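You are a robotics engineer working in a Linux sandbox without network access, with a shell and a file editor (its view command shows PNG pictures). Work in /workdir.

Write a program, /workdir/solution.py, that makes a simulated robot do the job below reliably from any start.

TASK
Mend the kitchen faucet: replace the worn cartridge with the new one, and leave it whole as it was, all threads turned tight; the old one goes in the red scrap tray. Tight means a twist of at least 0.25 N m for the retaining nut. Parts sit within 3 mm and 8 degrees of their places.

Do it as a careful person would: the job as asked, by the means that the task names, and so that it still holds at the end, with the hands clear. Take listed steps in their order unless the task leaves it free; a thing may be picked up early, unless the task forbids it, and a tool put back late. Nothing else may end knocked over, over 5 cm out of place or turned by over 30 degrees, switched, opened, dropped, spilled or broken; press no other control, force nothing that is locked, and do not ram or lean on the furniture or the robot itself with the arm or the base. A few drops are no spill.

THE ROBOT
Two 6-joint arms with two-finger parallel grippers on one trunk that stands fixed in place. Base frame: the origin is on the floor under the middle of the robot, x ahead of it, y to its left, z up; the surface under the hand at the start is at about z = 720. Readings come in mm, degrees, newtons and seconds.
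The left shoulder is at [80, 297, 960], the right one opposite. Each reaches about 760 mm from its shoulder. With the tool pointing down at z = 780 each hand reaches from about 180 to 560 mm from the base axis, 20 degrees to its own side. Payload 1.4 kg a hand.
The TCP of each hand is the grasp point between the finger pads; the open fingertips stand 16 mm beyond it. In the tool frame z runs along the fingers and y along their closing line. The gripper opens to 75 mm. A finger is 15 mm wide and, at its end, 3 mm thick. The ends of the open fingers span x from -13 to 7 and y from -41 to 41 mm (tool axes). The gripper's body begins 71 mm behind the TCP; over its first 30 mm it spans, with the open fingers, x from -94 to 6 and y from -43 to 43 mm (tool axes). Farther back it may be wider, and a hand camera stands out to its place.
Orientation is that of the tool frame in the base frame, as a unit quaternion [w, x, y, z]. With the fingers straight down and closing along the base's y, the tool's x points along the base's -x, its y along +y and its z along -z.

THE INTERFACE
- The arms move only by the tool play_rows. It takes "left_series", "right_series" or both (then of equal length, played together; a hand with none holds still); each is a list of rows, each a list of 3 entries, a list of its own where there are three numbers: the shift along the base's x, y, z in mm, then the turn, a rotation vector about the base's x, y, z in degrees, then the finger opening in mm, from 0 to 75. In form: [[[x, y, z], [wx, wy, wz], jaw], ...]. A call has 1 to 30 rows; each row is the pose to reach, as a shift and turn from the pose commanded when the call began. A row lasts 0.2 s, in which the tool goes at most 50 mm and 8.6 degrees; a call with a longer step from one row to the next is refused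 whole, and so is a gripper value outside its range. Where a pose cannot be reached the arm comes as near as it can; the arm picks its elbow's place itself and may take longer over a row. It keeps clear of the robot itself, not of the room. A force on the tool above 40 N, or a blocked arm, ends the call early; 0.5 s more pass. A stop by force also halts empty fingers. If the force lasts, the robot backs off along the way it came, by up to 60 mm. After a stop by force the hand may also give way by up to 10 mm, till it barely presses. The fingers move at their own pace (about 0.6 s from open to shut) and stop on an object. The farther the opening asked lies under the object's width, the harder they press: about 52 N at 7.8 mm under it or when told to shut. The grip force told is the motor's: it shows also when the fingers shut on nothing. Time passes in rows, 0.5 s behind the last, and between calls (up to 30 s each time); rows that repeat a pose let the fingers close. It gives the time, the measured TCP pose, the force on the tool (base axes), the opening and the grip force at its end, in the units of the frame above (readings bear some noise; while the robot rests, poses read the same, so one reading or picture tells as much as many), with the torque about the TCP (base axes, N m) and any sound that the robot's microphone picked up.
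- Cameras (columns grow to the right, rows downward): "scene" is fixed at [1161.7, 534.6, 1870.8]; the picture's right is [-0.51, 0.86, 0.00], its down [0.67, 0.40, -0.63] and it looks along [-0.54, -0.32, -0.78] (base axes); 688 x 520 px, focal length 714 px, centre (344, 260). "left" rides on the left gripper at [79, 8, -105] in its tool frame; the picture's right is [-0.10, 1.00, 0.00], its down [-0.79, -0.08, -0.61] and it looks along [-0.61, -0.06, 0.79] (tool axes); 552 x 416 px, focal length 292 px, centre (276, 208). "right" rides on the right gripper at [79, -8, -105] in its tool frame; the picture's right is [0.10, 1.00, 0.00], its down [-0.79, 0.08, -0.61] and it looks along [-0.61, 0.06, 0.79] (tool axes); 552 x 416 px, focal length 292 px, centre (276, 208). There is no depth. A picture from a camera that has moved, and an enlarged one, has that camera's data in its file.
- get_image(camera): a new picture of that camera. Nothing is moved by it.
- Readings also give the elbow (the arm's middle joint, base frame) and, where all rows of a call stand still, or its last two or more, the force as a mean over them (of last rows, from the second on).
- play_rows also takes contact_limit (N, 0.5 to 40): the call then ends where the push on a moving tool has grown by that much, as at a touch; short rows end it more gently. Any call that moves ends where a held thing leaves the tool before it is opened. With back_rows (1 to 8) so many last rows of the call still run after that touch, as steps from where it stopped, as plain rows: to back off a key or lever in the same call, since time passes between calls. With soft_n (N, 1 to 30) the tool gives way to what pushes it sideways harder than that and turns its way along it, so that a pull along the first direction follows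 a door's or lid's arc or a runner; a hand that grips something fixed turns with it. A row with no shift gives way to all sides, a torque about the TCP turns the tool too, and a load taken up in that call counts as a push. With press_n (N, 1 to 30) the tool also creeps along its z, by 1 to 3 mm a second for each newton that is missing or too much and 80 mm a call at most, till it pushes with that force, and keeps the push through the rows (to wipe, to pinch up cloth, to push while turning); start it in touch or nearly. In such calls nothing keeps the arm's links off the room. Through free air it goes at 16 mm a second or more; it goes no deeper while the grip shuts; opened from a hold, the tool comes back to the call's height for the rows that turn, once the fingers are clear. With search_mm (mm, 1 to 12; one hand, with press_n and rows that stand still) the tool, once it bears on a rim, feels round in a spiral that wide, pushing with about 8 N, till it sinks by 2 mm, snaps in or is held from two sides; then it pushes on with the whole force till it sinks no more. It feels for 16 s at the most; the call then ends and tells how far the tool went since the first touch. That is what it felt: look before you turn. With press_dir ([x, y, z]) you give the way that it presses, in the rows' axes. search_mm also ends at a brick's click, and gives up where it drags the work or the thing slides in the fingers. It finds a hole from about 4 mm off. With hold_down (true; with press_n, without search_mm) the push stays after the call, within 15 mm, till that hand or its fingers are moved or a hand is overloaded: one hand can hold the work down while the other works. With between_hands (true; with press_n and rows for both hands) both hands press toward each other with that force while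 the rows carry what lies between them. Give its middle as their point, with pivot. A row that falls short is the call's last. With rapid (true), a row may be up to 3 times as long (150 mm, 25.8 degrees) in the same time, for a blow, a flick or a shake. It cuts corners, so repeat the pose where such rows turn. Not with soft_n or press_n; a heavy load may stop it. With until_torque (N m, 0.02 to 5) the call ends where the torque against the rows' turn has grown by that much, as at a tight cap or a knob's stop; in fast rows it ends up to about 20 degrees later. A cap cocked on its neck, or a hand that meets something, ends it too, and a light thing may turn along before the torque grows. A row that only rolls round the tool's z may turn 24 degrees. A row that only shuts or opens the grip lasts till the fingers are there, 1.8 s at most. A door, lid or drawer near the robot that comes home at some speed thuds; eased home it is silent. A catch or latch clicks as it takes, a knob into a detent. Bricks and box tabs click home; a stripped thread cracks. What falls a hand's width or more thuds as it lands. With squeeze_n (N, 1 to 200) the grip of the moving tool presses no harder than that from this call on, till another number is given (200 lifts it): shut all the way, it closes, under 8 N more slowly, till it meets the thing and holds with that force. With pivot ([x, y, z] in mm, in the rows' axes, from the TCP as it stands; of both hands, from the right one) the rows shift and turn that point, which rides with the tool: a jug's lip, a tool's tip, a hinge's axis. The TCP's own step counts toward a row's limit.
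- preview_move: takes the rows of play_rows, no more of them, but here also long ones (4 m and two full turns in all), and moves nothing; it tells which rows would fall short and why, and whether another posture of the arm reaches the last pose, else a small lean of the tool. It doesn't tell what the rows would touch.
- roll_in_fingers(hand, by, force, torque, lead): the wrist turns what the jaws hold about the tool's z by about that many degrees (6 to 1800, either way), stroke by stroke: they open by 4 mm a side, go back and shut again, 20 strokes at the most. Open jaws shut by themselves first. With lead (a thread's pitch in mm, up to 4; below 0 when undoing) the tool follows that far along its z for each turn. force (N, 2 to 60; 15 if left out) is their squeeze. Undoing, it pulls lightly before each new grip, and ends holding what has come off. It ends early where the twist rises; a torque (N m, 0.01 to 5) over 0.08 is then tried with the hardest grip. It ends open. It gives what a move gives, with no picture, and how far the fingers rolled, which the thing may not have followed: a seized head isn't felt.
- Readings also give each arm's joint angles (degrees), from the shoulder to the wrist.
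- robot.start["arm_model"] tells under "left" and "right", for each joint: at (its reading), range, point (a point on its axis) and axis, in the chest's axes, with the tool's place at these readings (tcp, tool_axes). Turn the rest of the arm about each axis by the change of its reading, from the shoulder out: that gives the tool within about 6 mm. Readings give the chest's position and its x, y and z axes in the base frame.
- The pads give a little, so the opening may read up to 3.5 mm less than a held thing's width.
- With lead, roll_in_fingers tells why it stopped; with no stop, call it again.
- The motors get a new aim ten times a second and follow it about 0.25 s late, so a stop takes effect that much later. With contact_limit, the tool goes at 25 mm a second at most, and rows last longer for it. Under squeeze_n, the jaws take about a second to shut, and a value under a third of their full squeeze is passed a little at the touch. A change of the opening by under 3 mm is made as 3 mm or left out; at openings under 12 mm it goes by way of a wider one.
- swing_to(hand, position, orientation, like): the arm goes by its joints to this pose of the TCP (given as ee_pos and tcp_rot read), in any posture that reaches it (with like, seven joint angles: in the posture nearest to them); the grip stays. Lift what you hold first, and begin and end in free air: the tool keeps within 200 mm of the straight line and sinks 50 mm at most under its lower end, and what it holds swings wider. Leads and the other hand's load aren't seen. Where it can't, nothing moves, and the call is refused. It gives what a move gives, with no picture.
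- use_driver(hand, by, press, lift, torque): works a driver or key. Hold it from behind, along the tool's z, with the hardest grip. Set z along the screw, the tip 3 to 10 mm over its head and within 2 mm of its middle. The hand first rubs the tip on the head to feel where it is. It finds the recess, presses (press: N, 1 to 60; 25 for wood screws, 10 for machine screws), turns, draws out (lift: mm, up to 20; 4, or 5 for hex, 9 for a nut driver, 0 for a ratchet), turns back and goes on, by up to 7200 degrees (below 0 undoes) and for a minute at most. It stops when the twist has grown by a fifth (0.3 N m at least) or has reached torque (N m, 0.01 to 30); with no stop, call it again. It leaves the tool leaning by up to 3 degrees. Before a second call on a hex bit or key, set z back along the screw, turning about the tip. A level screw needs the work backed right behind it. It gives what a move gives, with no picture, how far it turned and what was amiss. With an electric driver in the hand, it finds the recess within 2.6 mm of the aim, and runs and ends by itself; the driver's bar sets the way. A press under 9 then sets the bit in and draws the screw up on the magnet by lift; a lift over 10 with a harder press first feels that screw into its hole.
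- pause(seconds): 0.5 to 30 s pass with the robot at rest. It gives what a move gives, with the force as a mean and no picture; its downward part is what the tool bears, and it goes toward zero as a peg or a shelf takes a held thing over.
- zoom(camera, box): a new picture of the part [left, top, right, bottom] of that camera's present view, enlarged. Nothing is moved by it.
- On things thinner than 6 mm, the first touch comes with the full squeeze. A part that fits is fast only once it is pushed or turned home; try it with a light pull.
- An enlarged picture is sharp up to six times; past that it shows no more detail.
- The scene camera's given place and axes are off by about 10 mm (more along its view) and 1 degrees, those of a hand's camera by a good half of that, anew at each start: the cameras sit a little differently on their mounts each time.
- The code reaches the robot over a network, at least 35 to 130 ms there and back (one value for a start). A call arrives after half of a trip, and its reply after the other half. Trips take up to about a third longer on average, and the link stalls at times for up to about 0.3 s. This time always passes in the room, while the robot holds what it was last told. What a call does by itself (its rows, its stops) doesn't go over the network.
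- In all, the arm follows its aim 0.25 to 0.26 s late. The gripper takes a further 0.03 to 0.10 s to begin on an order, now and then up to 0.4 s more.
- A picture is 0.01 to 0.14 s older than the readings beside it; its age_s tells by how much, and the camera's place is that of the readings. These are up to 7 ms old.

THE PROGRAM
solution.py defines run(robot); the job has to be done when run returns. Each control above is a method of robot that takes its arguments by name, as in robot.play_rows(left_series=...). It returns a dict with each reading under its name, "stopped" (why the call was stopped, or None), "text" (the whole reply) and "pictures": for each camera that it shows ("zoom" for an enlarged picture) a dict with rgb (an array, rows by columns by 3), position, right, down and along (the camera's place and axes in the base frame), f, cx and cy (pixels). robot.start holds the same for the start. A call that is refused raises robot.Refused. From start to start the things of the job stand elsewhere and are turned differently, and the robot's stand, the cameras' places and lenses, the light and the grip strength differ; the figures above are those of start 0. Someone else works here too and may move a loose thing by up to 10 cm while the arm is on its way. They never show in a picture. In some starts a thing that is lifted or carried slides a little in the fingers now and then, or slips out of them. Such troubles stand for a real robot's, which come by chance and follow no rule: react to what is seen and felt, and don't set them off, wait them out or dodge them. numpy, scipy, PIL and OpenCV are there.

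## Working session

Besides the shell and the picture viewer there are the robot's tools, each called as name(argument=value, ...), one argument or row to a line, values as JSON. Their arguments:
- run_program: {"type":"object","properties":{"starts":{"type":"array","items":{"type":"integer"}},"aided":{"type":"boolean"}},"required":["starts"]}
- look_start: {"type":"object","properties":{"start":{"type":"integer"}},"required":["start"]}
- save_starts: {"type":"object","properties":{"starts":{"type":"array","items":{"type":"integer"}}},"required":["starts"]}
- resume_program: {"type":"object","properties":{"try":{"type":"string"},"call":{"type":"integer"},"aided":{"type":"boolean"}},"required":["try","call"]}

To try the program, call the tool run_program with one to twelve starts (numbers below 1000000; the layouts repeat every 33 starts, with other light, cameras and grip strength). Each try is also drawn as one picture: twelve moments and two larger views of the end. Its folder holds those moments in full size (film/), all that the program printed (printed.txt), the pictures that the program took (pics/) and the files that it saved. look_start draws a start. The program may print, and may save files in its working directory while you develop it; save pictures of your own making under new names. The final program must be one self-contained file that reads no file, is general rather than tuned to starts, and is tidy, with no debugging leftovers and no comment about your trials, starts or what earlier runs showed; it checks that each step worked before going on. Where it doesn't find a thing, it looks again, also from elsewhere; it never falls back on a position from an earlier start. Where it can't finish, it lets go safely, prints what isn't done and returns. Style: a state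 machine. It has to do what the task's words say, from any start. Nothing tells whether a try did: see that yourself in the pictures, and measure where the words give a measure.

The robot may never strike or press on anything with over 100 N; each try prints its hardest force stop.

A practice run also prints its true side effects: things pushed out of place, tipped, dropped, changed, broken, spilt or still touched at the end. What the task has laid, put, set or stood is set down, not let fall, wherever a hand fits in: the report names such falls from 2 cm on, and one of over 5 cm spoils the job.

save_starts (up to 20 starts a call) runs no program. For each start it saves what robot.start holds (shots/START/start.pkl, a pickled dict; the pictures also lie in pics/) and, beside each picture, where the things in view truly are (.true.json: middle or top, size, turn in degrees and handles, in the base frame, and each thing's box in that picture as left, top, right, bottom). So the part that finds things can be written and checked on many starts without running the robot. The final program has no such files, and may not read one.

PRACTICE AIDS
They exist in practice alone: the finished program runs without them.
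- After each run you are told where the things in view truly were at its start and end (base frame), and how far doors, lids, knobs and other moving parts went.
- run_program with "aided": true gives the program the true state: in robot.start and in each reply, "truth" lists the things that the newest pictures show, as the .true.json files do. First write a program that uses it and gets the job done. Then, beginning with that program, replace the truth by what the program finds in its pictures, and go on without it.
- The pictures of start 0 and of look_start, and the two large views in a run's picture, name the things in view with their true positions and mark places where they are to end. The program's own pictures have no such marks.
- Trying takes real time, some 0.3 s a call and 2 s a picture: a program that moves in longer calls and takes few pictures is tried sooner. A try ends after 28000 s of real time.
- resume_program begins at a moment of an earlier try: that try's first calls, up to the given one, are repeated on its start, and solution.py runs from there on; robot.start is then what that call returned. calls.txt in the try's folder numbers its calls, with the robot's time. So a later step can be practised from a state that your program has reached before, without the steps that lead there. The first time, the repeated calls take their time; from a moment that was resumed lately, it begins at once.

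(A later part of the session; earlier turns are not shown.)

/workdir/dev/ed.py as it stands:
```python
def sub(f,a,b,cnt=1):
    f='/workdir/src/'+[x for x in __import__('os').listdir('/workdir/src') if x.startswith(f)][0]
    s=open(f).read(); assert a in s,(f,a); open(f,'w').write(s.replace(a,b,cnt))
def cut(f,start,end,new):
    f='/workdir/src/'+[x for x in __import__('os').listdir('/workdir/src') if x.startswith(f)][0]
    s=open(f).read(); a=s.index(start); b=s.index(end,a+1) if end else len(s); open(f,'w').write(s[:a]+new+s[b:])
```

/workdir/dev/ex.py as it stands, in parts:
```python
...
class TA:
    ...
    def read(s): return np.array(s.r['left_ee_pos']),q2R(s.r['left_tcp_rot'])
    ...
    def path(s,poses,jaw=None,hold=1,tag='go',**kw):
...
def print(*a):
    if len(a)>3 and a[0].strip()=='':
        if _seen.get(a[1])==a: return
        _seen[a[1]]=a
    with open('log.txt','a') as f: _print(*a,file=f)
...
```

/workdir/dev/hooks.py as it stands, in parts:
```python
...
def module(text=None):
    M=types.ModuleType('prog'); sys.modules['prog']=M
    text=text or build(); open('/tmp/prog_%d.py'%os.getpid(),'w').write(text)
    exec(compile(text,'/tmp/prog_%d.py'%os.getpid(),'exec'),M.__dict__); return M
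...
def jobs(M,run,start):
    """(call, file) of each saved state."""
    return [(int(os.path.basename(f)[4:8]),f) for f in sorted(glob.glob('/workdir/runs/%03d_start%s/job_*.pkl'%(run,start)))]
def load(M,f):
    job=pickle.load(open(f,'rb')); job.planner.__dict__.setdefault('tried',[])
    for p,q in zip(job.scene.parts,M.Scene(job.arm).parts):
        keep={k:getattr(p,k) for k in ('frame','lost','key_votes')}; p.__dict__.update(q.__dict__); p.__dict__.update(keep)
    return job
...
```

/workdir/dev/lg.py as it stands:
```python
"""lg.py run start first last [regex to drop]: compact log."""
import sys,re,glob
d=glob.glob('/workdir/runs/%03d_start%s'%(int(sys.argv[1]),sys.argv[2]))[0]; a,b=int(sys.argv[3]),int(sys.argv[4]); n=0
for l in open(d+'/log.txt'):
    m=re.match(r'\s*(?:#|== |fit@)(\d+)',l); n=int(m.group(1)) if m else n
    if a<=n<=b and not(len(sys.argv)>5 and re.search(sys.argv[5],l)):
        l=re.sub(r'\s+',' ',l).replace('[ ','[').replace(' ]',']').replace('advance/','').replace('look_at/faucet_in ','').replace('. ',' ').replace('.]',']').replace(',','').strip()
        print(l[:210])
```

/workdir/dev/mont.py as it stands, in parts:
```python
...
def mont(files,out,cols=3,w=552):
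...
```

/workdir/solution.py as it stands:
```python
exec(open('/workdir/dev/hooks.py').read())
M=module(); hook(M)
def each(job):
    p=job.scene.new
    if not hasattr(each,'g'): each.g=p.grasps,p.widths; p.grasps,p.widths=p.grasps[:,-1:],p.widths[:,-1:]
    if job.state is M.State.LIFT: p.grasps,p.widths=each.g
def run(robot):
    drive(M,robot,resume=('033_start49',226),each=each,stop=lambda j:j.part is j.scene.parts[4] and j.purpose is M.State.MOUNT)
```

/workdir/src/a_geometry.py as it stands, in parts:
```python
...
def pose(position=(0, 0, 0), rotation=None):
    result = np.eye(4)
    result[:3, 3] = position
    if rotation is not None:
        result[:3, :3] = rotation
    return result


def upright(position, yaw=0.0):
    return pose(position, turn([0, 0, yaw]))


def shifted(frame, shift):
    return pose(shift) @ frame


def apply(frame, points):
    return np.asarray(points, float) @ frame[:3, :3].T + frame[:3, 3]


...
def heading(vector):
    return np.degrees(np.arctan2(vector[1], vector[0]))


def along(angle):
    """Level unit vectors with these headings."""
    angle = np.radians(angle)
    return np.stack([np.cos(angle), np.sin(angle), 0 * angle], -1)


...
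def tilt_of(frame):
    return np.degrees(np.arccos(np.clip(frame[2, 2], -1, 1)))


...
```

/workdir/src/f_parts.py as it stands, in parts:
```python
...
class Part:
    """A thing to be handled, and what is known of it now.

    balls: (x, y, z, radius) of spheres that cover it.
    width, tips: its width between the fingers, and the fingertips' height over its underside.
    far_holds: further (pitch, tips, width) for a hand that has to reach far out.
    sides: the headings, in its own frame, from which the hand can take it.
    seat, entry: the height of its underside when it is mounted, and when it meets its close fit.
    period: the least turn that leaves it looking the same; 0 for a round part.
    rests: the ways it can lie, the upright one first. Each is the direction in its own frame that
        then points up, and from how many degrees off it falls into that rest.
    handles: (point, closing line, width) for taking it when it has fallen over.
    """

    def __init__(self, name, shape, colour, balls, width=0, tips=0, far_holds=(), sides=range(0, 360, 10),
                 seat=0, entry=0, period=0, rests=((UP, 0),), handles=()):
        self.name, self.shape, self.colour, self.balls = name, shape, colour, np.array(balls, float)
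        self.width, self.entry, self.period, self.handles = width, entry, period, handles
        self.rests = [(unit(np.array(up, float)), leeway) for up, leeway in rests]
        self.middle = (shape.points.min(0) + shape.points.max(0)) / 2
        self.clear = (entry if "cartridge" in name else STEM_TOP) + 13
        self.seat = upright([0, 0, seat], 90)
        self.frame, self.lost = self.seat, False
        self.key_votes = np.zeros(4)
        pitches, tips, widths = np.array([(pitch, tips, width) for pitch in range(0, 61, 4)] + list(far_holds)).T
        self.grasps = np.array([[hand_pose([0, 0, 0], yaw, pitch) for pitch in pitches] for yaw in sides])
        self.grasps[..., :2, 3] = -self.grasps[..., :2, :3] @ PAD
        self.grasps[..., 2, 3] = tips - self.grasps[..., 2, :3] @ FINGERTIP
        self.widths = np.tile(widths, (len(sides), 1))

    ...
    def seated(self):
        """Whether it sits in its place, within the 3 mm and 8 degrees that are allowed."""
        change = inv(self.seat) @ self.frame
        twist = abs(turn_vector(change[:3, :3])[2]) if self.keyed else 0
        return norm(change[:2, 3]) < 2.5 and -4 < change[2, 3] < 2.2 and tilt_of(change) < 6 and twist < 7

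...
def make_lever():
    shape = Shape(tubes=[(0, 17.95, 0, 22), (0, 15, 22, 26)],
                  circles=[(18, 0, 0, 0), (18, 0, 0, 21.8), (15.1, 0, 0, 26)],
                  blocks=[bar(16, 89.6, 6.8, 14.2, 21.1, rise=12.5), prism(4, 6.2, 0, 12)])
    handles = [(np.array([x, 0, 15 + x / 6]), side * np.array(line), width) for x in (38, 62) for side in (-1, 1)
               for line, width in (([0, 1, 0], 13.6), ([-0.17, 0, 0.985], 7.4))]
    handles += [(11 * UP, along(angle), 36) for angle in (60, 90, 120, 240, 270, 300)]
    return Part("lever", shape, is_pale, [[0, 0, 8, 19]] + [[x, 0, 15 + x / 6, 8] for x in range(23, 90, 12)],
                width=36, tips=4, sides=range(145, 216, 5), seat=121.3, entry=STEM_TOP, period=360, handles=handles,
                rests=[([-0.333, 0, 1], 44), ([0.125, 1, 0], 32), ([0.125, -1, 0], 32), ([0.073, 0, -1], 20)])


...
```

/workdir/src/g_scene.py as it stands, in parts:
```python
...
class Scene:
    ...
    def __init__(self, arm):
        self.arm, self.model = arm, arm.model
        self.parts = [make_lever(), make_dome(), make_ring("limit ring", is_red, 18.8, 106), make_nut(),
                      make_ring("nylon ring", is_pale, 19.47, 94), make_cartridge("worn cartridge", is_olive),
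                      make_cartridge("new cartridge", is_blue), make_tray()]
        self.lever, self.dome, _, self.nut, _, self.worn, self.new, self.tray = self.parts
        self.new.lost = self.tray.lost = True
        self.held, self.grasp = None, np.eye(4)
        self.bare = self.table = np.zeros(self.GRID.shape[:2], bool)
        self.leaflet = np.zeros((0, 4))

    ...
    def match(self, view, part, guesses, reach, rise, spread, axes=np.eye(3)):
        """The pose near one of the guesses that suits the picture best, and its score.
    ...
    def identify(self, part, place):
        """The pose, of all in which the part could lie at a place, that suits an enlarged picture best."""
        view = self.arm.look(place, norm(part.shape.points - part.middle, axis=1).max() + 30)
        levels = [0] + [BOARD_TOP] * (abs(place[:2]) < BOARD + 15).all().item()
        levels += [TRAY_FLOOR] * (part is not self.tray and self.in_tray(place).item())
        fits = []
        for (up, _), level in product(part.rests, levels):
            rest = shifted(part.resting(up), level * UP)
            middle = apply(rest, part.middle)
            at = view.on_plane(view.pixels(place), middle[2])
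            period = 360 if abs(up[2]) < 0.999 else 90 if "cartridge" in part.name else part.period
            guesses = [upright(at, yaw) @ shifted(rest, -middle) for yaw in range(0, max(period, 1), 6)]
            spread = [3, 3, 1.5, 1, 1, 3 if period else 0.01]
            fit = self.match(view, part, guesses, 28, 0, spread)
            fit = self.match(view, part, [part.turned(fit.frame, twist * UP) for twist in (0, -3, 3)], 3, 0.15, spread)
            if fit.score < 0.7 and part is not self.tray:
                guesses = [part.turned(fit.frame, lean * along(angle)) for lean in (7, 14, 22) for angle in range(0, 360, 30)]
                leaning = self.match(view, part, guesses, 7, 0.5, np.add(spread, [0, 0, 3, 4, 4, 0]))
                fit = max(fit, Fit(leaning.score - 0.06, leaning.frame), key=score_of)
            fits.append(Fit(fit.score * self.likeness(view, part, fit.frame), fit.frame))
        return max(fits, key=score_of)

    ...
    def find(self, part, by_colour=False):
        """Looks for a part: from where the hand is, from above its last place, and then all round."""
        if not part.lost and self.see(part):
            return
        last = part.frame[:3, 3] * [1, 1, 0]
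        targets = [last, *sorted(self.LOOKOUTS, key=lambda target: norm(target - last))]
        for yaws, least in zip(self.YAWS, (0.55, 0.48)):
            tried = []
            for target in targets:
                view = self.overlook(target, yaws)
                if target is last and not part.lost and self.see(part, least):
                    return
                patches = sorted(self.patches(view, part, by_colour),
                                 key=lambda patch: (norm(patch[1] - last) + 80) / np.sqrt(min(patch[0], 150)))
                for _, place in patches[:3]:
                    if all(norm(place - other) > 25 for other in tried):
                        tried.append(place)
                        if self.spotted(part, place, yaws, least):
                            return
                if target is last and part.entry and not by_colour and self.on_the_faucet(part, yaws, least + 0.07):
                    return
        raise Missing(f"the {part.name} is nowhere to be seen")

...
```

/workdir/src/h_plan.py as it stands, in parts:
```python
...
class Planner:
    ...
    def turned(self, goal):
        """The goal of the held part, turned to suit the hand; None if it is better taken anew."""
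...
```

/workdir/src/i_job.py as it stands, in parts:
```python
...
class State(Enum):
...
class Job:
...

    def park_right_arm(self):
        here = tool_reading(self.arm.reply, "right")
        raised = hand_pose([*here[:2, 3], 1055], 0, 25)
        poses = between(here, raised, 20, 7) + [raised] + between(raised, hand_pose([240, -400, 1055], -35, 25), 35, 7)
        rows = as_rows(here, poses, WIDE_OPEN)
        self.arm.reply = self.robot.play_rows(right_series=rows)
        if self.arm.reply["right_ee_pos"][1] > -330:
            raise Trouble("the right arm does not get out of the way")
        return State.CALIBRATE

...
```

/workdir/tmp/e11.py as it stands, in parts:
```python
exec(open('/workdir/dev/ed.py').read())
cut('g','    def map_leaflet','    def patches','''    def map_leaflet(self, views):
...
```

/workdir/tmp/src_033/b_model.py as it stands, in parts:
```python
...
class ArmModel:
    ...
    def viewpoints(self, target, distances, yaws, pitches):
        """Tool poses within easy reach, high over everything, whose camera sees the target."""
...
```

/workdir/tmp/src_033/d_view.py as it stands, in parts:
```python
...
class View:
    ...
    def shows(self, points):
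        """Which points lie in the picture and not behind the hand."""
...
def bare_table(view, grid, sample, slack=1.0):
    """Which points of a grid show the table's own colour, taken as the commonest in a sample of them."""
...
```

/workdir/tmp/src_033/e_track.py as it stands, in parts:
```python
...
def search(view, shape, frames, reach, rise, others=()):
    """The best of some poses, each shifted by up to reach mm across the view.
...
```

View /workdir/tmp/m.png

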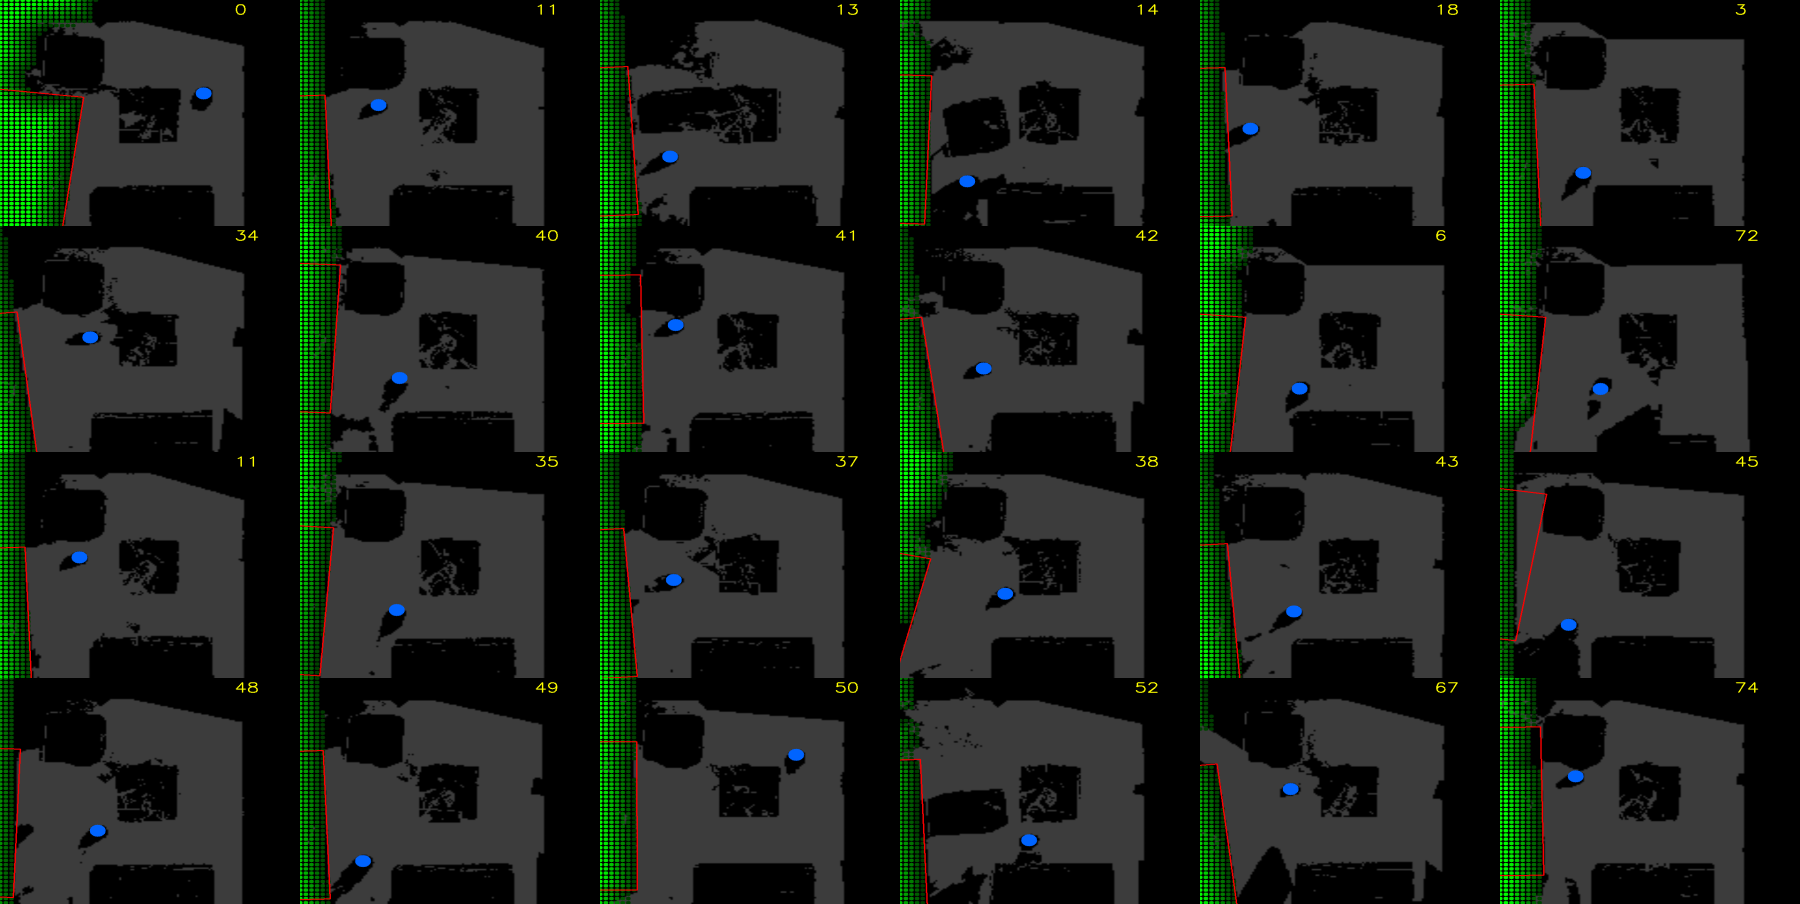

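```bash
cd /workdir; cat > tmp/e12.py <<'X'
exec(open('/workdir/dev/ed.py').read())
sub('g','''                    return
                patches = sorted(''','''                    return
                self.bare |= self.table & bare_table(view, self.GRID, self.bare)
                patches = sorted(''')
sub('g','self.bare = self.table = np.zeros(self.GRID.shape[:2], bool)','self.bare, self.table = np.zeros((2, *self.GRID.shape[:2]), bool)')
X
python tmp/e12.py; awk 'length>120{print FILENAME":"FNR": "$0}' src/*.py; cat > tmp/unused.py <<'X'
import ast,re,glob
t=''.join(open(f).read() for f in sorted(glob.glob('/workdir/src/*.py'))); T=ast.parse(t); names=set()
for n in ast.walk(T):
    if isinstance(n,(ast.FunctionDef,ast.ClassDef)): names.add(n.name)
    if isinstance(n,ast.Name) and isinstance(n.ctx,ast.Store): names.add(n.id)
    if isinstance(n,ast.Attribute) and isinstance(n.ctx,ast.Store): names.add(n.attr)
    if isinstance(n,ast.alias): names.add(n.asname or n.name)
    if isinstance(n,ast.arg): names.add(n.arg)
print([n for n in sorted(names) if len(re.findall(r'\b'+n+r'\b',t))<2])
for f in ast.walk(T):
    if isinstance(f,ast.FunctionDef):
        st={n.id for n in ast.walk(f) if isinstance(n,ast.Name) and isinstance(n.ctx,ast.Store)}|{a.arg for a in f.args.args}; ld={n.id for n in ast.walk(f) if isinstance(n,ast.Name) and isinstance(n.ctx,ast.Load)}
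        if st-ld-{'_','self'}: print(f.name,st-ld-{'_','self'})
at={n.attr for n in ast.walk(T) if isinstance(n,ast.Attribute) and isinstance(n.ctx,ast.Store)}-{n.attr for n in ast.walk(T) if isinstance(n,ast.Attribute) and isinstance(n.ctx,ast.Load)}; print(at)
X
python tmp/unused.py
```

```text
src/g_scene.py:180:         seen = view.shows(points) & ~(radii < np.interp(heights, [34, 35, 55, 56, 80, 81], [17.9, 12.5, 12.5, 8, 8, 0])).any(1)
src/g_scene.py:234:         twists = sorted(range(-12, 13, 3), key=abs) if directed and not ("cartridge" in part.name and not part.fallen) else [0]
src/g_scene.py:242:             fits = [self.match(view, part, shifted(np.array(guesses), rise * UP), 12, 0.15, [2, 2, 1.5, 0.7, 0.7, twist])
src/g_scene.py:257:             poses = self.model.viewpoints(target * [share, share, 1], (330, 300, 380, 440), yaws, (0, 10, -10, 20, 30, 40))
src/g_scene.py:327:                 guesses = [part.turned(fit.frame, lean * along(angle)) for lean in (7, 14, 22) for angle in range(0, 360, 30)]
src/h_plan.py:178:         tools = np.array([upright([0, 0, nut.seat[2, 3] + 3], first + yaw) @ nut.grasps[0] for yaw in range(0, 181, 30)])
src/i_job.py:93:                 tool = part.turned(pose((part.frame - before)[:3] @ [*part.middle * UP, 1]) @ before, change * UP) @ grasp
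['check', 'finish', 'give_up', 'lift', 'next_step', 'park_right_arm', 'push_home', 'recover', 'release', 'screw_on', 'snap_on', 'tighten', 'unscrew']
set()
```

```bash
cd /workdir; cat > tmp/e13.py <<'X'
exec(open('/workdir/dev/ed.py').read())
sub('g','''        seen = view.shows(points) & ~(radii < np.interp(heights, [34, 35, 55, 56, 80, 81], [17.9, 12.5, 12.5, 8, 8, 0])).any(1)
''','''        walls = np.interp(heights, [34, 35, 55, 56, 80, 81], [17.9, 12.5, 12.5, 8, 8, 0])
        seen = view.shows(points) & (radii >= walls).all(1)
''')
sub('g','''        twists = sorted(range(-12, 13, 3), key=abs) if directed and not ("cartridge" in part.name and not part.fallen) else [0]
''','''        standing_cartridge = "cartridge" in part.name and not part.fallen
        twists = sorted(range(-12, 13, 3), key=abs) if directed and not standing_cartridge else [0]
''')
sub('g','''            fits = [self.match(view, part, shifted(np.array(guesses), rise * UP), 12, 0.15, [2, 2, 1.5, 0.7, 0.7, twist])
                    for rise in (0, -4, 4)]
''','''            spread = [2, 2, 1.5, 0.7, 0.7, twist]
            fits = [self.match(view, part, shifted(guesses, rise * UP), 12, 0.15, spread) for rise in (0, -4, 4)]
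''')
sub('g','''            poses = self.model.viewpoints(target * [share, share, 1], (330, 300, 380, 440), yaws, (0, 10, -10, 20, 30, 40))
''','''            nearer = target * [share, share, 1]
            poses = self.model.viewpoints(nearer, (330, 300, 380, 440), yaws, (0, 10, -10, 20, 30, 40))
''')
sub('g','''                guesses = [part.turned(fit.frame, lean * along(angle)) for lean in (7, 14, 22) for angle in range(0, 360, 30)]
''','''                guesses = [part.turned(fit.frame, lean * along(angle))
                           for lean, angle in product((7, 14, 22), range(0, 360, 30))]
''')
sub('h','''        tools = np.array([upright([0, 0, nut.seat[2, 3] + 3], first + yaw) @ nut.grasps[0] for yaw in range(0, 181, 30)])
''','''        place = nut.seat[:3, 3] + 3 * UP
        tools = np.array([upright(place, first + yaw) @ nut.grasps[0] for yaw in range(0, 181, 30)])
''')
sub('i','''                tool = part.turned(pose((part.frame - before)[:3] @ [*part.middle * UP, 1]) @ before, change * UP) @ grasp
''','''                shift = apply(part.frame, part.middle * UP) - apply(before, part.middle * UP)
                tool = part.turned(shifted(before, shift), change * UP) @ grasp
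''')
sub('i','''    def park_right_arm(self):
''','''    def park_right_arm(self):
        """Takes the right hand up, over the leaflet and to the side."""
''')
X
python tmp/e13.py; awk 'length>120{print FILENAME":"FNR": "$0}' src/*.py; cat > dev/final.sh <<'X'
#!/bin/bash
cd /workdir; cat src/*.py > solution.py; python -c "import ast;ast.parse(open('solution.py').read())"; wc solution.py
X
chmod +x dev/final.sh; dev/final.sh
```

```text
 1861 11142 92999 solution.py
```

run_program(
  starts=[78,73,82],
)

```text
start 78: the program ran to its end; ended at 835 s after 431 calls; force stops 0; side effects: none; picture: runs/035_start78/film.png
truly, at the start (base frame, mm): new cartridge middle [600.0, 1.0, 760.0], turned -115.0 degrees; dome cover middle [430.0, 170.0, 817.0], turned 180.0 degrees; lever handle middle [430.0, 206.0, 857.0], turned -180.0 degrees; red scrap tray top [280.0, 20.0, 724.0], turned 177.0 degrees; faucet leaflet middle [422.0, -178.0, 853.0], turned 172.0 degrees; scrap tray middle [280.0, 20.0, 737.0], turned 177.0 degrees; short edge trim middle [657.0, 175.0, 740.0], turned -90.0 degrees
truly, at the end (base frame, mm): dome cover middle [430.0, 170.0, 817.0], turned -67.0 degrees; lever handle middle [432.0, 206.0, 857.0], turned 177.0 degrees; worn cartridge middle [284.0, 19.0, 764.0], turned 141.0 degrees; red scrap tray top [280.0, 20.0, 724.0], turned 177.0 degrees; scrap tray middle [280.0, 20.0, 737.0], turned 177.0 degrees; short edge trim middle [657.0, 175.0, 740.0], turned -90.0 degrees; faucet leaflet middle [422.0, -178.0, 853.0], turned 172.0 degrees; long edge trim middle [709.0, 175.0, 740.0], turned -90.0 degrees
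The faucet is mended, and the worn cartridge is in the scrap tray.

start 73: the program ran to its end; ended at 872 s after 453 calls; force stops 0; side effects: none; picture: runs/035_start73/film.png
truly, at the start (base frame, mm): new cartridge middle [641.0, 63.0, 760.0], turned -28.0 degrees; dome cover middle [530.0, 170.0, 817.0], turned 180.0 degrees; lever handle middle [530.0, 206.0, 857.0], turned -180.0 degrees; red scrap tray top [380.0, 20.0, 724.0], turned 177.0 degrees; scrap tray middle [380.0, 20.0, 737.0], turned 177.0 degrees; faucet leaflet middle [525.0, -170.0, 853.0], turned 177.0 degrees
truly, at the end (base frame, mm): dome cover middle [530.0, 170.0, 817.0], turned -180.0 degrees; lever handle middle [531.0, 207.0, 857.0], turned 178.0 degrees; worn cartridge middle [381.0, 18.0, 764.0], turned 141.0 degrees; red scrap tray top [380.0, 20.0, 724.0], turned 177.0 degrees; scrap tray middle [380.0, 20.0, 737.0], turned 177.0 degrees; short edge trim middle [757.0, 175.0, 740.0], turned -90.0 degrees; faucet leaflet middle [525.0, -170.0, 853.0], turned 177.0 degrees; long edge trim middle [809.0, 175.0, 740.0], turned -90.0 degrees
The faucet is mended, and the worn cartridge is in the scrap tray.

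start 82: the program ran to its end; ended at 925 s after 491 calls; force stops 0; side effects: none; picture: runs/035_start82/film.png
truly, at the start (base frame, mm): new cartridge middle [675.0, -59.0, 760.0], turned -159.0 degrees; dome cover middle [480.0, 120.0, 817.0], turned 180.0 degrees; lever handle middle [480.0, 156.0, 857.0], turned -180.0 degrees; red scrap tray top [330.0, -30.0, 724.0], turned 177.0 degrees; scrap tray middle [330.0, -30.0, 737.0], turned 177.0 degrees; faucet leaflet middle [579.0, -239.0, 853.0], turned -178.0 degrees; short edge trim middle [707.0, 125.0, 740.0], turned -90.0 degrees
truly, at the end (base frame, mm): dome cover middle [480.0, 120.0, 817.0], turned -93.0 degrees; lever handle middle [481.0, 157.0, 857.0], turned 177.0 degrees; worn cartridge middle [334.0, -30.0, 764.0], turned 151.0 degrees; red scrap tray top [330.0, -30.0, 724.0], turned 177.0 degrees; scrap tray middle [330.0, -30.0, 737.0], turned 177.0 degrees; short edge trim middle [707.0, 125.0, 740.0], turned -90.0 degrees; long edge trim middle [759.0, 125.0, 740.0], turned -90.0 degrees
The faucet is mended, and the worn cartridge is in the scrap tray.
```

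```bash
cd /workdir; python - <<'X'
import sys,cv2,glob,os
sys.path.insert(0,'dev'); from mont import mont
ims=[]
for s,ks in((78,(slice(22,30),slice(-28,-12))),):
    fs=sorted(glob.glob('runs/035_start%d/pics/*.png'%s),key=lambda f:int(os.path.basename(f).split('_')[0])); print(len(fs))
    for k in ks:
      for f in fs[k]:
        im=cv2.imread(f); cv2.putText(im,os.path.basename(f),(5,25),0,.8,(0,255,255),2); ims.append(im)
mont(ims,'tmp/m.png',6,320)
X
```

```text
114
```

View /workdir/tmp/m.png

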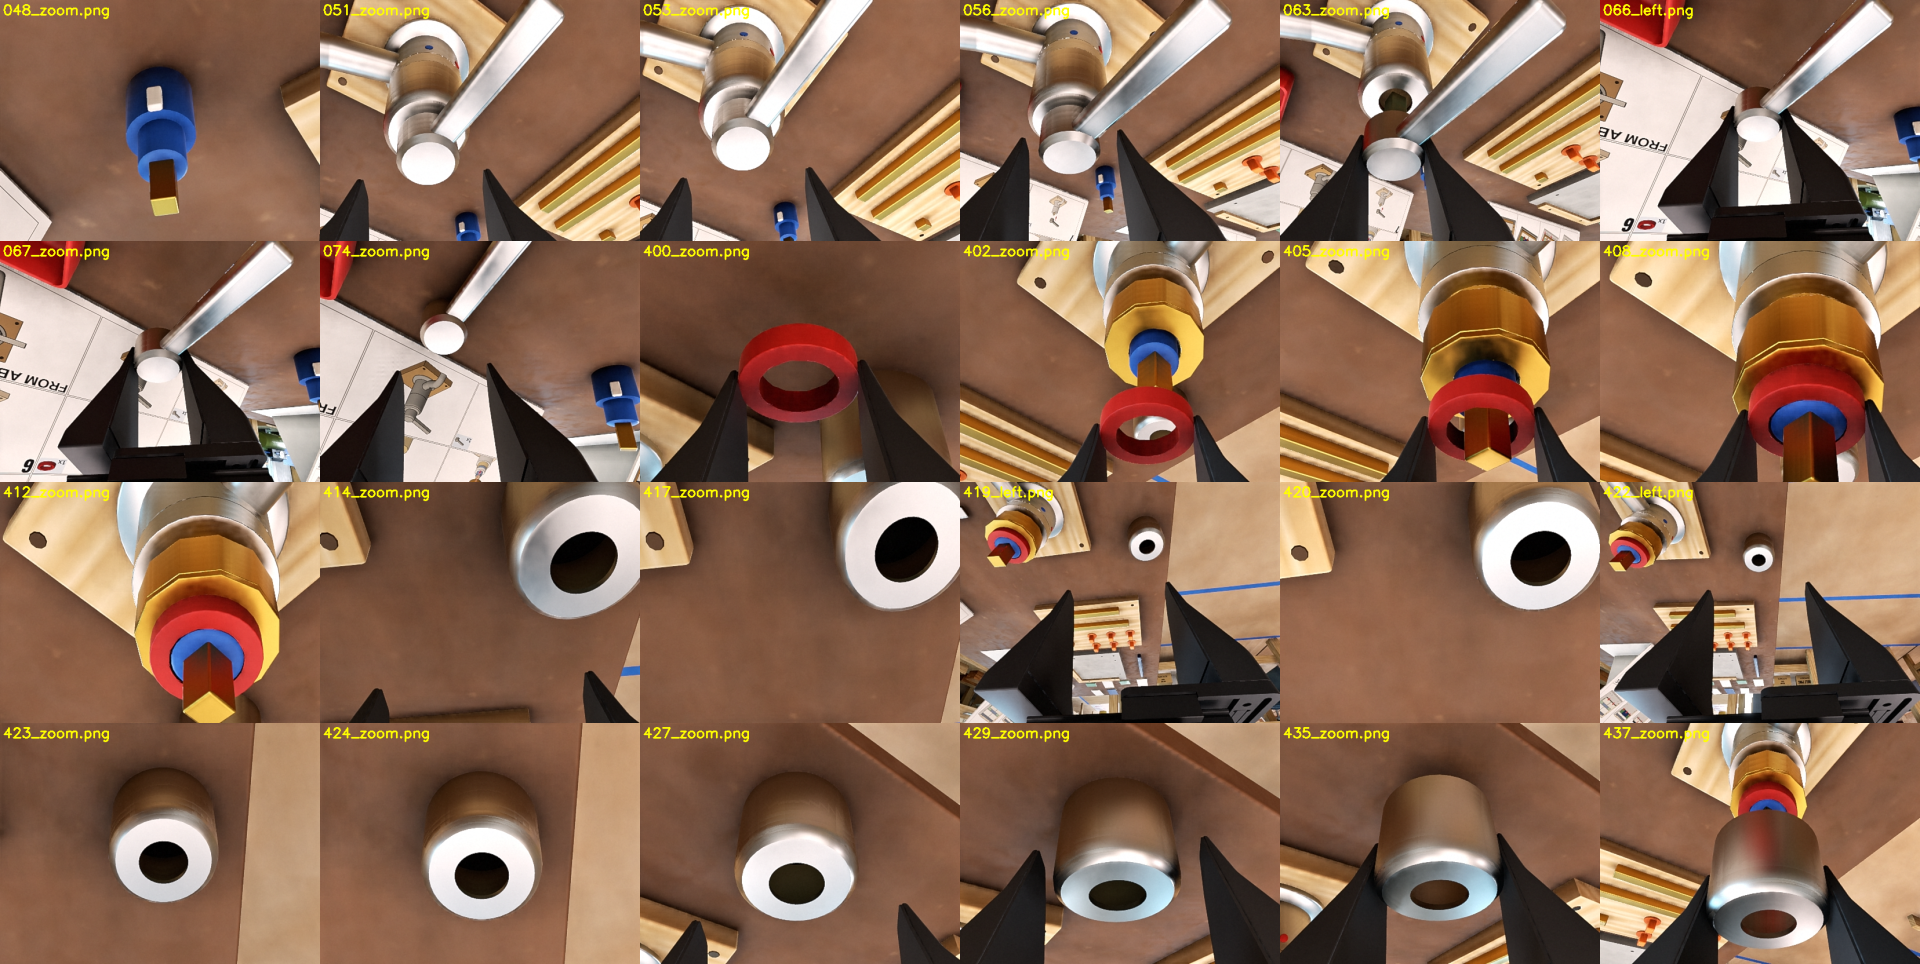

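```bash
cd /workdir; cat > tmp/lev.py <<'X'
import re,glob,sys
for d in sorted(glob.glob('/workdir/runs/%s_start*'%sys.argv[1])):
    L=open(d+'/log.txt').read().split('\n'); cur=''; out=[]
    for l in L:
        m=re.match(r'== \d+ (\w+) (.*?) *\[',l)
        if m: cur=m.group(2); st=m.group(1)
        m=re.search(r'fit@(\d+) (\S+) +\[(.*?)\] \[(.*?)\] score (\S+)',l)
        if m and cur==sys.argv[2]:
            p=[float(x) for x in m.group(3).split()]; a=[float(x) for x in m.group(4).split()]
            if abs(p[0])<8 and abs(p[1])<8: out.append('%s:%.1f'%(st[:4],a[0]))
    print(d[-7:],*out)
X
python tmp/lev.py 033 lever;  python tmp/lev.py 033 "new cartridge"; python dev/lg.py 33 38 385 405 | grep -v group | cut -c1-170
```

```text
start11 TAKE:91.9 TAKE:93.9 LIFT:92.5 MOUN:90.0 MOUN:89.6 MOUN:90.4 CHEC:88.8
start35 TAKE:90.6 TAKE:90.5 LIFT:91.0 MOUN:90.2 MOUN:90.1 MOUN:90.1 CHEC:89.9
start37 TAKE:90.0 TAKE:90.3 LIFT:90.9 MOUN:89.4 MOUN:89.9 MOUN:90.1 CHEC:90.3
start38 TAKE:91.8 TAKE:91.2 LIFT:90.7 MOUN:90.6 MOUN:89.9 MOUN:90.1 CHEC:88.7
start43 TAKE:89.1 TAKE:89.0 LIFT:90.8 MOUN:89.5 MOUN:90.4 MOUN:90.2 MOUN:90.3 MOUN:90.1 CHEC:89.5
start45 TAKE:92.1 TAKE:91.7 LIFT:90.7 MOUN:90.1 MOUN:90.1 MOUN:89.4 CHEC:88.4
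start48 TAKE:91.1 TAKE:91.1 LIFT:91.3 MOUN:90.5 MOUN:89.7 MOUN:90.0 CHEC:91.3
start49 TAKE:89.8 TAKE:90.3 LIFT:90.9 MOUN:90.5 MOUN:90.0 MOUN:89.9 CHEC:91.5
start50 TAKE:90.0 TAKE:90.4 LIFT:90.8 MOUN:88.8 MOUN:89.9 MOUN:89.3 CHEC:88.4
start52 TAKE:91.4 TAKE:91.0 LIFT:91.1 MOUN:90.6 MOUN:89.8 MOUN:89.9 CHEC:89.8
start67 TAKE:89.9 TAKE:90.4 LIFT:90.6 MOUN:89.9 MOUN:90.1 MOUN:90.1 CHEC:89.3
start74 TAKE:90.5 TAKE:90.6 LIFT:91.2 MOUN:90.5 MOUN:89.8 MOUN:89.7 CHEC:88.0
start11 MOUN:91.1 MOUN:89.8 MOUN:90.4 CHEC:89.9 CHEC:90.1
start35 MOUN:90.9 MOUN:89.5 MOUN:89.6 CHEC:89.5 CHEC:89.6
start37 MOUN:87.6 MOUN:88.7 MOUN:89.9 PUSH:90.8 CHEC:90.8 CHEC:89.2
start38 MOUN:89.1 MOUN:90.0 MOUN:90.5 PUSH:90.8 CHEC:90.0 CHEC:89.9
start43 MOUN:90.3 MOUN:90.0 MOUN:89.0 PUSH:89.7 CHEC:90.8 CHEC:90.7
start45 MOUN:90.4 MOUN:90.4 MOUN:89.7 MOUN:89.7 MOUN:89.7 CHEC:89.3 CHEC:89.4
start48 MOUN:89.4 MOUN:90.3 MOUN:89.7 MOUN:89.6 MOUN:89.6 CHEC:90.1 CHEC:90.6
start49 MOUN:89.9 MOUN:89.4 MOUN:90.9 CHEC:91.2 CHEC:91.1
start50 MOUN:90.3 MOUN:89.3 MOUN:90.3 PUSH:90.6 CHEC:90.1 CHEC:89.6
start52 MOUN:88.2 MOUN:89.8 MOUN:90.3 MOUN:90.3 MOUN:90.5 MOUN:90.4 MOUN:90.8 CHEC:90.4 CHEC:90.6
start67 MOUN:89.8 MOUN:89.8 MOUN:89.6 PUSH:90.7 CHEC:90.0 CHEC:90.2
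start74 MOUN:90.0 MOUN:90.5 MOUN:90.0 CHEC:89.4 CHEC:89.2
#385 769s take/settle p [28.5 -204.2 25.6] [-52.8 23.5 -11.7] e [1.4 -1.3 0.8] F [-0.4 0.1 -0.5] Mz -0.01 gap 56.0
#386 770s take/settle p [29.1 -204.3 24.9] [-52.5 23.3 -11.6] e [2 -1.4 0.1] F [-0.3 0.1 0.1] Mz -0.01 gap 56.0
#387 771s take/settle p [28 -203.6 23.8] [-52.4 23.4 -11.7] e [0.9 -0.7 -1.1] F [1.6 -0.6 0.8] Mz -0.06 gap 56.0
#388 772s take/settle p [27.1 -203.3 25.1] [-52.2 22.9 -11.6] e [-0 -0.5 0.2] F [-0.1 -0.8 0.1] Mz 0.01 gap 56.0
#389 774s grip/rest p [25.8 -201.8 24.1] [-52.1 22.4 -11.6] e [-1.3 1 -0.8] F [-0.1 0.6 -0.1] Mz 0.03 gap 35.0
== 389 LIFT lever [cpu 90]
#390 775s lift p [24.7 -199.9 50.8] [-51.9 22 -11.8] e [-2.4 2.8 -4.7] F [0.1 -0.6 -1.4] Mz 0.01 gap 35.0
fit@391 lift/see_held [25.13 -207.36 32.1] [89.7 17.8 1] score 0.63 n 177
== 391 MOUNT lever [cpu 90]
#392 779s mount p [-3.5 0.8 171.4] [-53.9 7.9 -0.2] e [-2.3 -1 -1.8] F [0.9 -1.0 -0.2] Mz 0.01 gap 35.0
fit@393 mount/see_held [-2.43 -0.92 151.54] [90.6 -0.1 0.4] score 0.74 n 177
#394 782s mount/settle p [-2.2 1.1 170.5] [-54.1 8 0] e [-0.9 -0.5 0.4] F [0.0 -0.7 -0.9] Mz 0.03 gap 35.0
#395 783s mount p [-5.2 7.5 162.4] [-54.3 13.6 0.3] e [-1.3 2.1 -2.5] F [1.3 -0.7 -1.2] Mz 0.0 gap 35.0
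fit@396 mount/see_held [-4.09 3.29 142.37] [89.9 4.1 -3.3] score 0.76 n 177
#397 785s mount/settle p [-3.8 5.7 165.2] [-54.4 13.9 0.4] e [0.1 0.4 0.4] F [-0.1 -0.5 -1.5] Mz -0.01 gap 35.0
#398 792s mount/press p [-0.8 1 141.3] [-54.7 8.4 0.1] e [0.6 -0.8 -23.9] F [0.2 -1.1 2.3] Mz -0.03 gap 35.0
fit@399 mount/see_held [0.57 0.19 122.06] [90.1 0.3 0.1] score 0.72 n 178
== 399 PUSH_HOME lever [cpu 95]
== 399 RELEASE lever [cpu 95]
#400 794s release/let_go p [0.1 1.6 143.3] [-54.6 8.6 0] e [0.7 -0.8 1.4] F [-0.8 1.6 -1.3] Mz 0.06 gap 35.0
#401 796s grip/rest p [0.5 1.8 143.7] [-54.6 8.6 -0.1] e [1.1 -0.6 1.8] F [-1.0 -0.2 -0.2] Mz -0.02 gap 56.0
#402 798s release/back_off p [-1 5.1 198.5] [-54.3 8.5 -0.2] e [2.3 -1.1 -0] F [0.4 0.6 -0.3] Mz 0.04 gap 56.0
== 402 CHECK lever [cpu 95]
fit@403 find/see [0.34 -0.37 122.14] [88.7 2.5 0.3] score 0.82 n 221
== 403 NEXT_STEP lever [cpu 97]
== 403 FINISH lever [cpu 97]
#404 803s finish/overlook p [-66 46.9 258.4] [-26 10.1 -0.1] e [2.5 -1.3 3.5] F [1.7 -0.9 -0.6] Mz -0.02 gap 56.0
```

```bash
cd /workdir; cat > tmp/e14.py <<'X'
exec(open('/workdir/dev/ed.py').read())
sub('f','''    seat, entry: the height of its underside when it is mounted, and when it meets its close fit.
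''','''    seat, entry: the height of its underside when it is mounted, and when it meets its close fit.
    yaw: its heading when it is mounted.
''')
sub('f','seat=0, entry=0, period=0, rests','seat=0, entry=0, yaw=90, period=0, rests')
sub('f','upright([0, 0, seat], 90)','upright([0, 0, seat], yaw)')
sub('f','''seat=121.3, entry=STEM_TOP, period=360, handles=handles,
                rests=[([-0.333, 0, 1], 44), ([0.125, 1, 0], 32), ([0.125, -1, 0], 32), ([0.073, 0, -1], 20)])''','''seat=121.3, entry=STEM_TOP, yaw=91, period=360,
                rests=[([-0.333, 0, 1], 44), ([0.125, 1, 0], 32), ([0.125, -1, 0], 32), ([0.073, 0, -1], 20)],
                handles=handles)''')
sub('f','''        return norm(change[:2, 3]) < 2.5 and''','''        aside = norm((apply(change, self.middle) - self.middle)[:2])
        return aside < 2.7 and''')
sub('g','''            guesses = [upright(at, yaw) @ shifted(rest, -middle) for yaw in range(0, max(period, 1), 6)]
''','''            yaws = heading(part.frame[:3, 0]) + np.arange(0, max(period, 1), 6)
            guesses = [upright(at, yaw) @ shifted(rest, -middle) for yaw in yaws]
''')
X
python tmp/e14.py; awk 'length>120{print FILENAME":"FNR": "$0}' src/*.py; cat > tmp/t.py <<'X'
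exec(open('/workdir/dev/hooks.py').read())
M=module(); globals().update({k:v for k,v in M.__dict__.items() if not k.startswith('__')})
R={}
for run in (31,33):
  for d in sorted(glob.glob('/workdir/runs/%03d_start*'%run)):
    s=d.split('start')[1]
    for n,f in jobs(M,run,s):
        job=pickle.load(open(f,'rb'))
        if job.state is State.NEXT_STEP and job.purpose is State.MOUNT:
            p=job.part; c=inv(p.seat)@p.frame; R.setdefault(p.name,[]).append([norm(c[:2,3]),norm((apply(c,p.middle)-p.middle)[:2]),c[2,3],tilt_of(c)])
for k,a in R.items(): a=np.array(a); print(k,len(a),a.min(0),a.mean(0),a.max(0))
X
python tmp/t.py
```

```text
new cartridge 23 [ 0.05  0.06 -0.83  0.03] [0.34 0.4  0.07 0.37] [0.8  0.94 1.41 1.42]
nylon ring 23 [ 0.18  0.13 -1.26  0.17] [0.54 0.51 0.29 0.69] [0.85 0.86 1.22 1.09]
nut 23 [ 0.01  0.04 -0.73  0.11] [0.24 0.25 0.03 0.39] [0.75 0.95 1.31 0.98]
limit ring 23 [ 0.16  0.08 -0.87  0.23] [0.48 0.41 0.01 1.25] [0.98 0.89 1.15 1.77]
dome 23 [ 0.05  0.08 -1.14  0.06] [ 0.18  0.24 -0.44  0.34] [0.36 0.51 0.6  0.66]
lever 23 [ 0.04  0.59 -1.22  2.26] [0.32 1.17 1.21 2.82] [0.66 1.83 2.16 3.37]
```

```bash
cd /workdir; ls; ls src dev; wc -l src/*.py; cat dev/final.sh
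```

```text
dev
pics
runs
shots
solution.py
src
start0
tmp
dev:
__pycache__
ba.py
base0.py
calib_try.py
dims.py
ed.py
ex.py
final.sh
geo.py
hooks.py
ins.py
keyset.py
kin.py
last.sh
lg.py
mont.py
pick.py
show.py
sol.sh
vis0.py

src:
a_geometry.py
b_model.py
c_arm.py
d_view.py
e_track.py
f_parts.py
g_scene.py
h_plan.py
i_job.py
  132 src/a_geometry.py
  153 src/b_model.py
  138 src/c_arm.py
  186 src/d_view.py
  166 src/e_track.py
  180 src/f_parts.py
  394 src/g_scene.py
  188 src/h_plan.py
  328 src/i_job.py
 1865 total
#!/bin/bash
cd /workdir; cat src/*.py > solution.py; python -c "import ast;ast.parse(open('solution.py').read())"; wc solution.py
```

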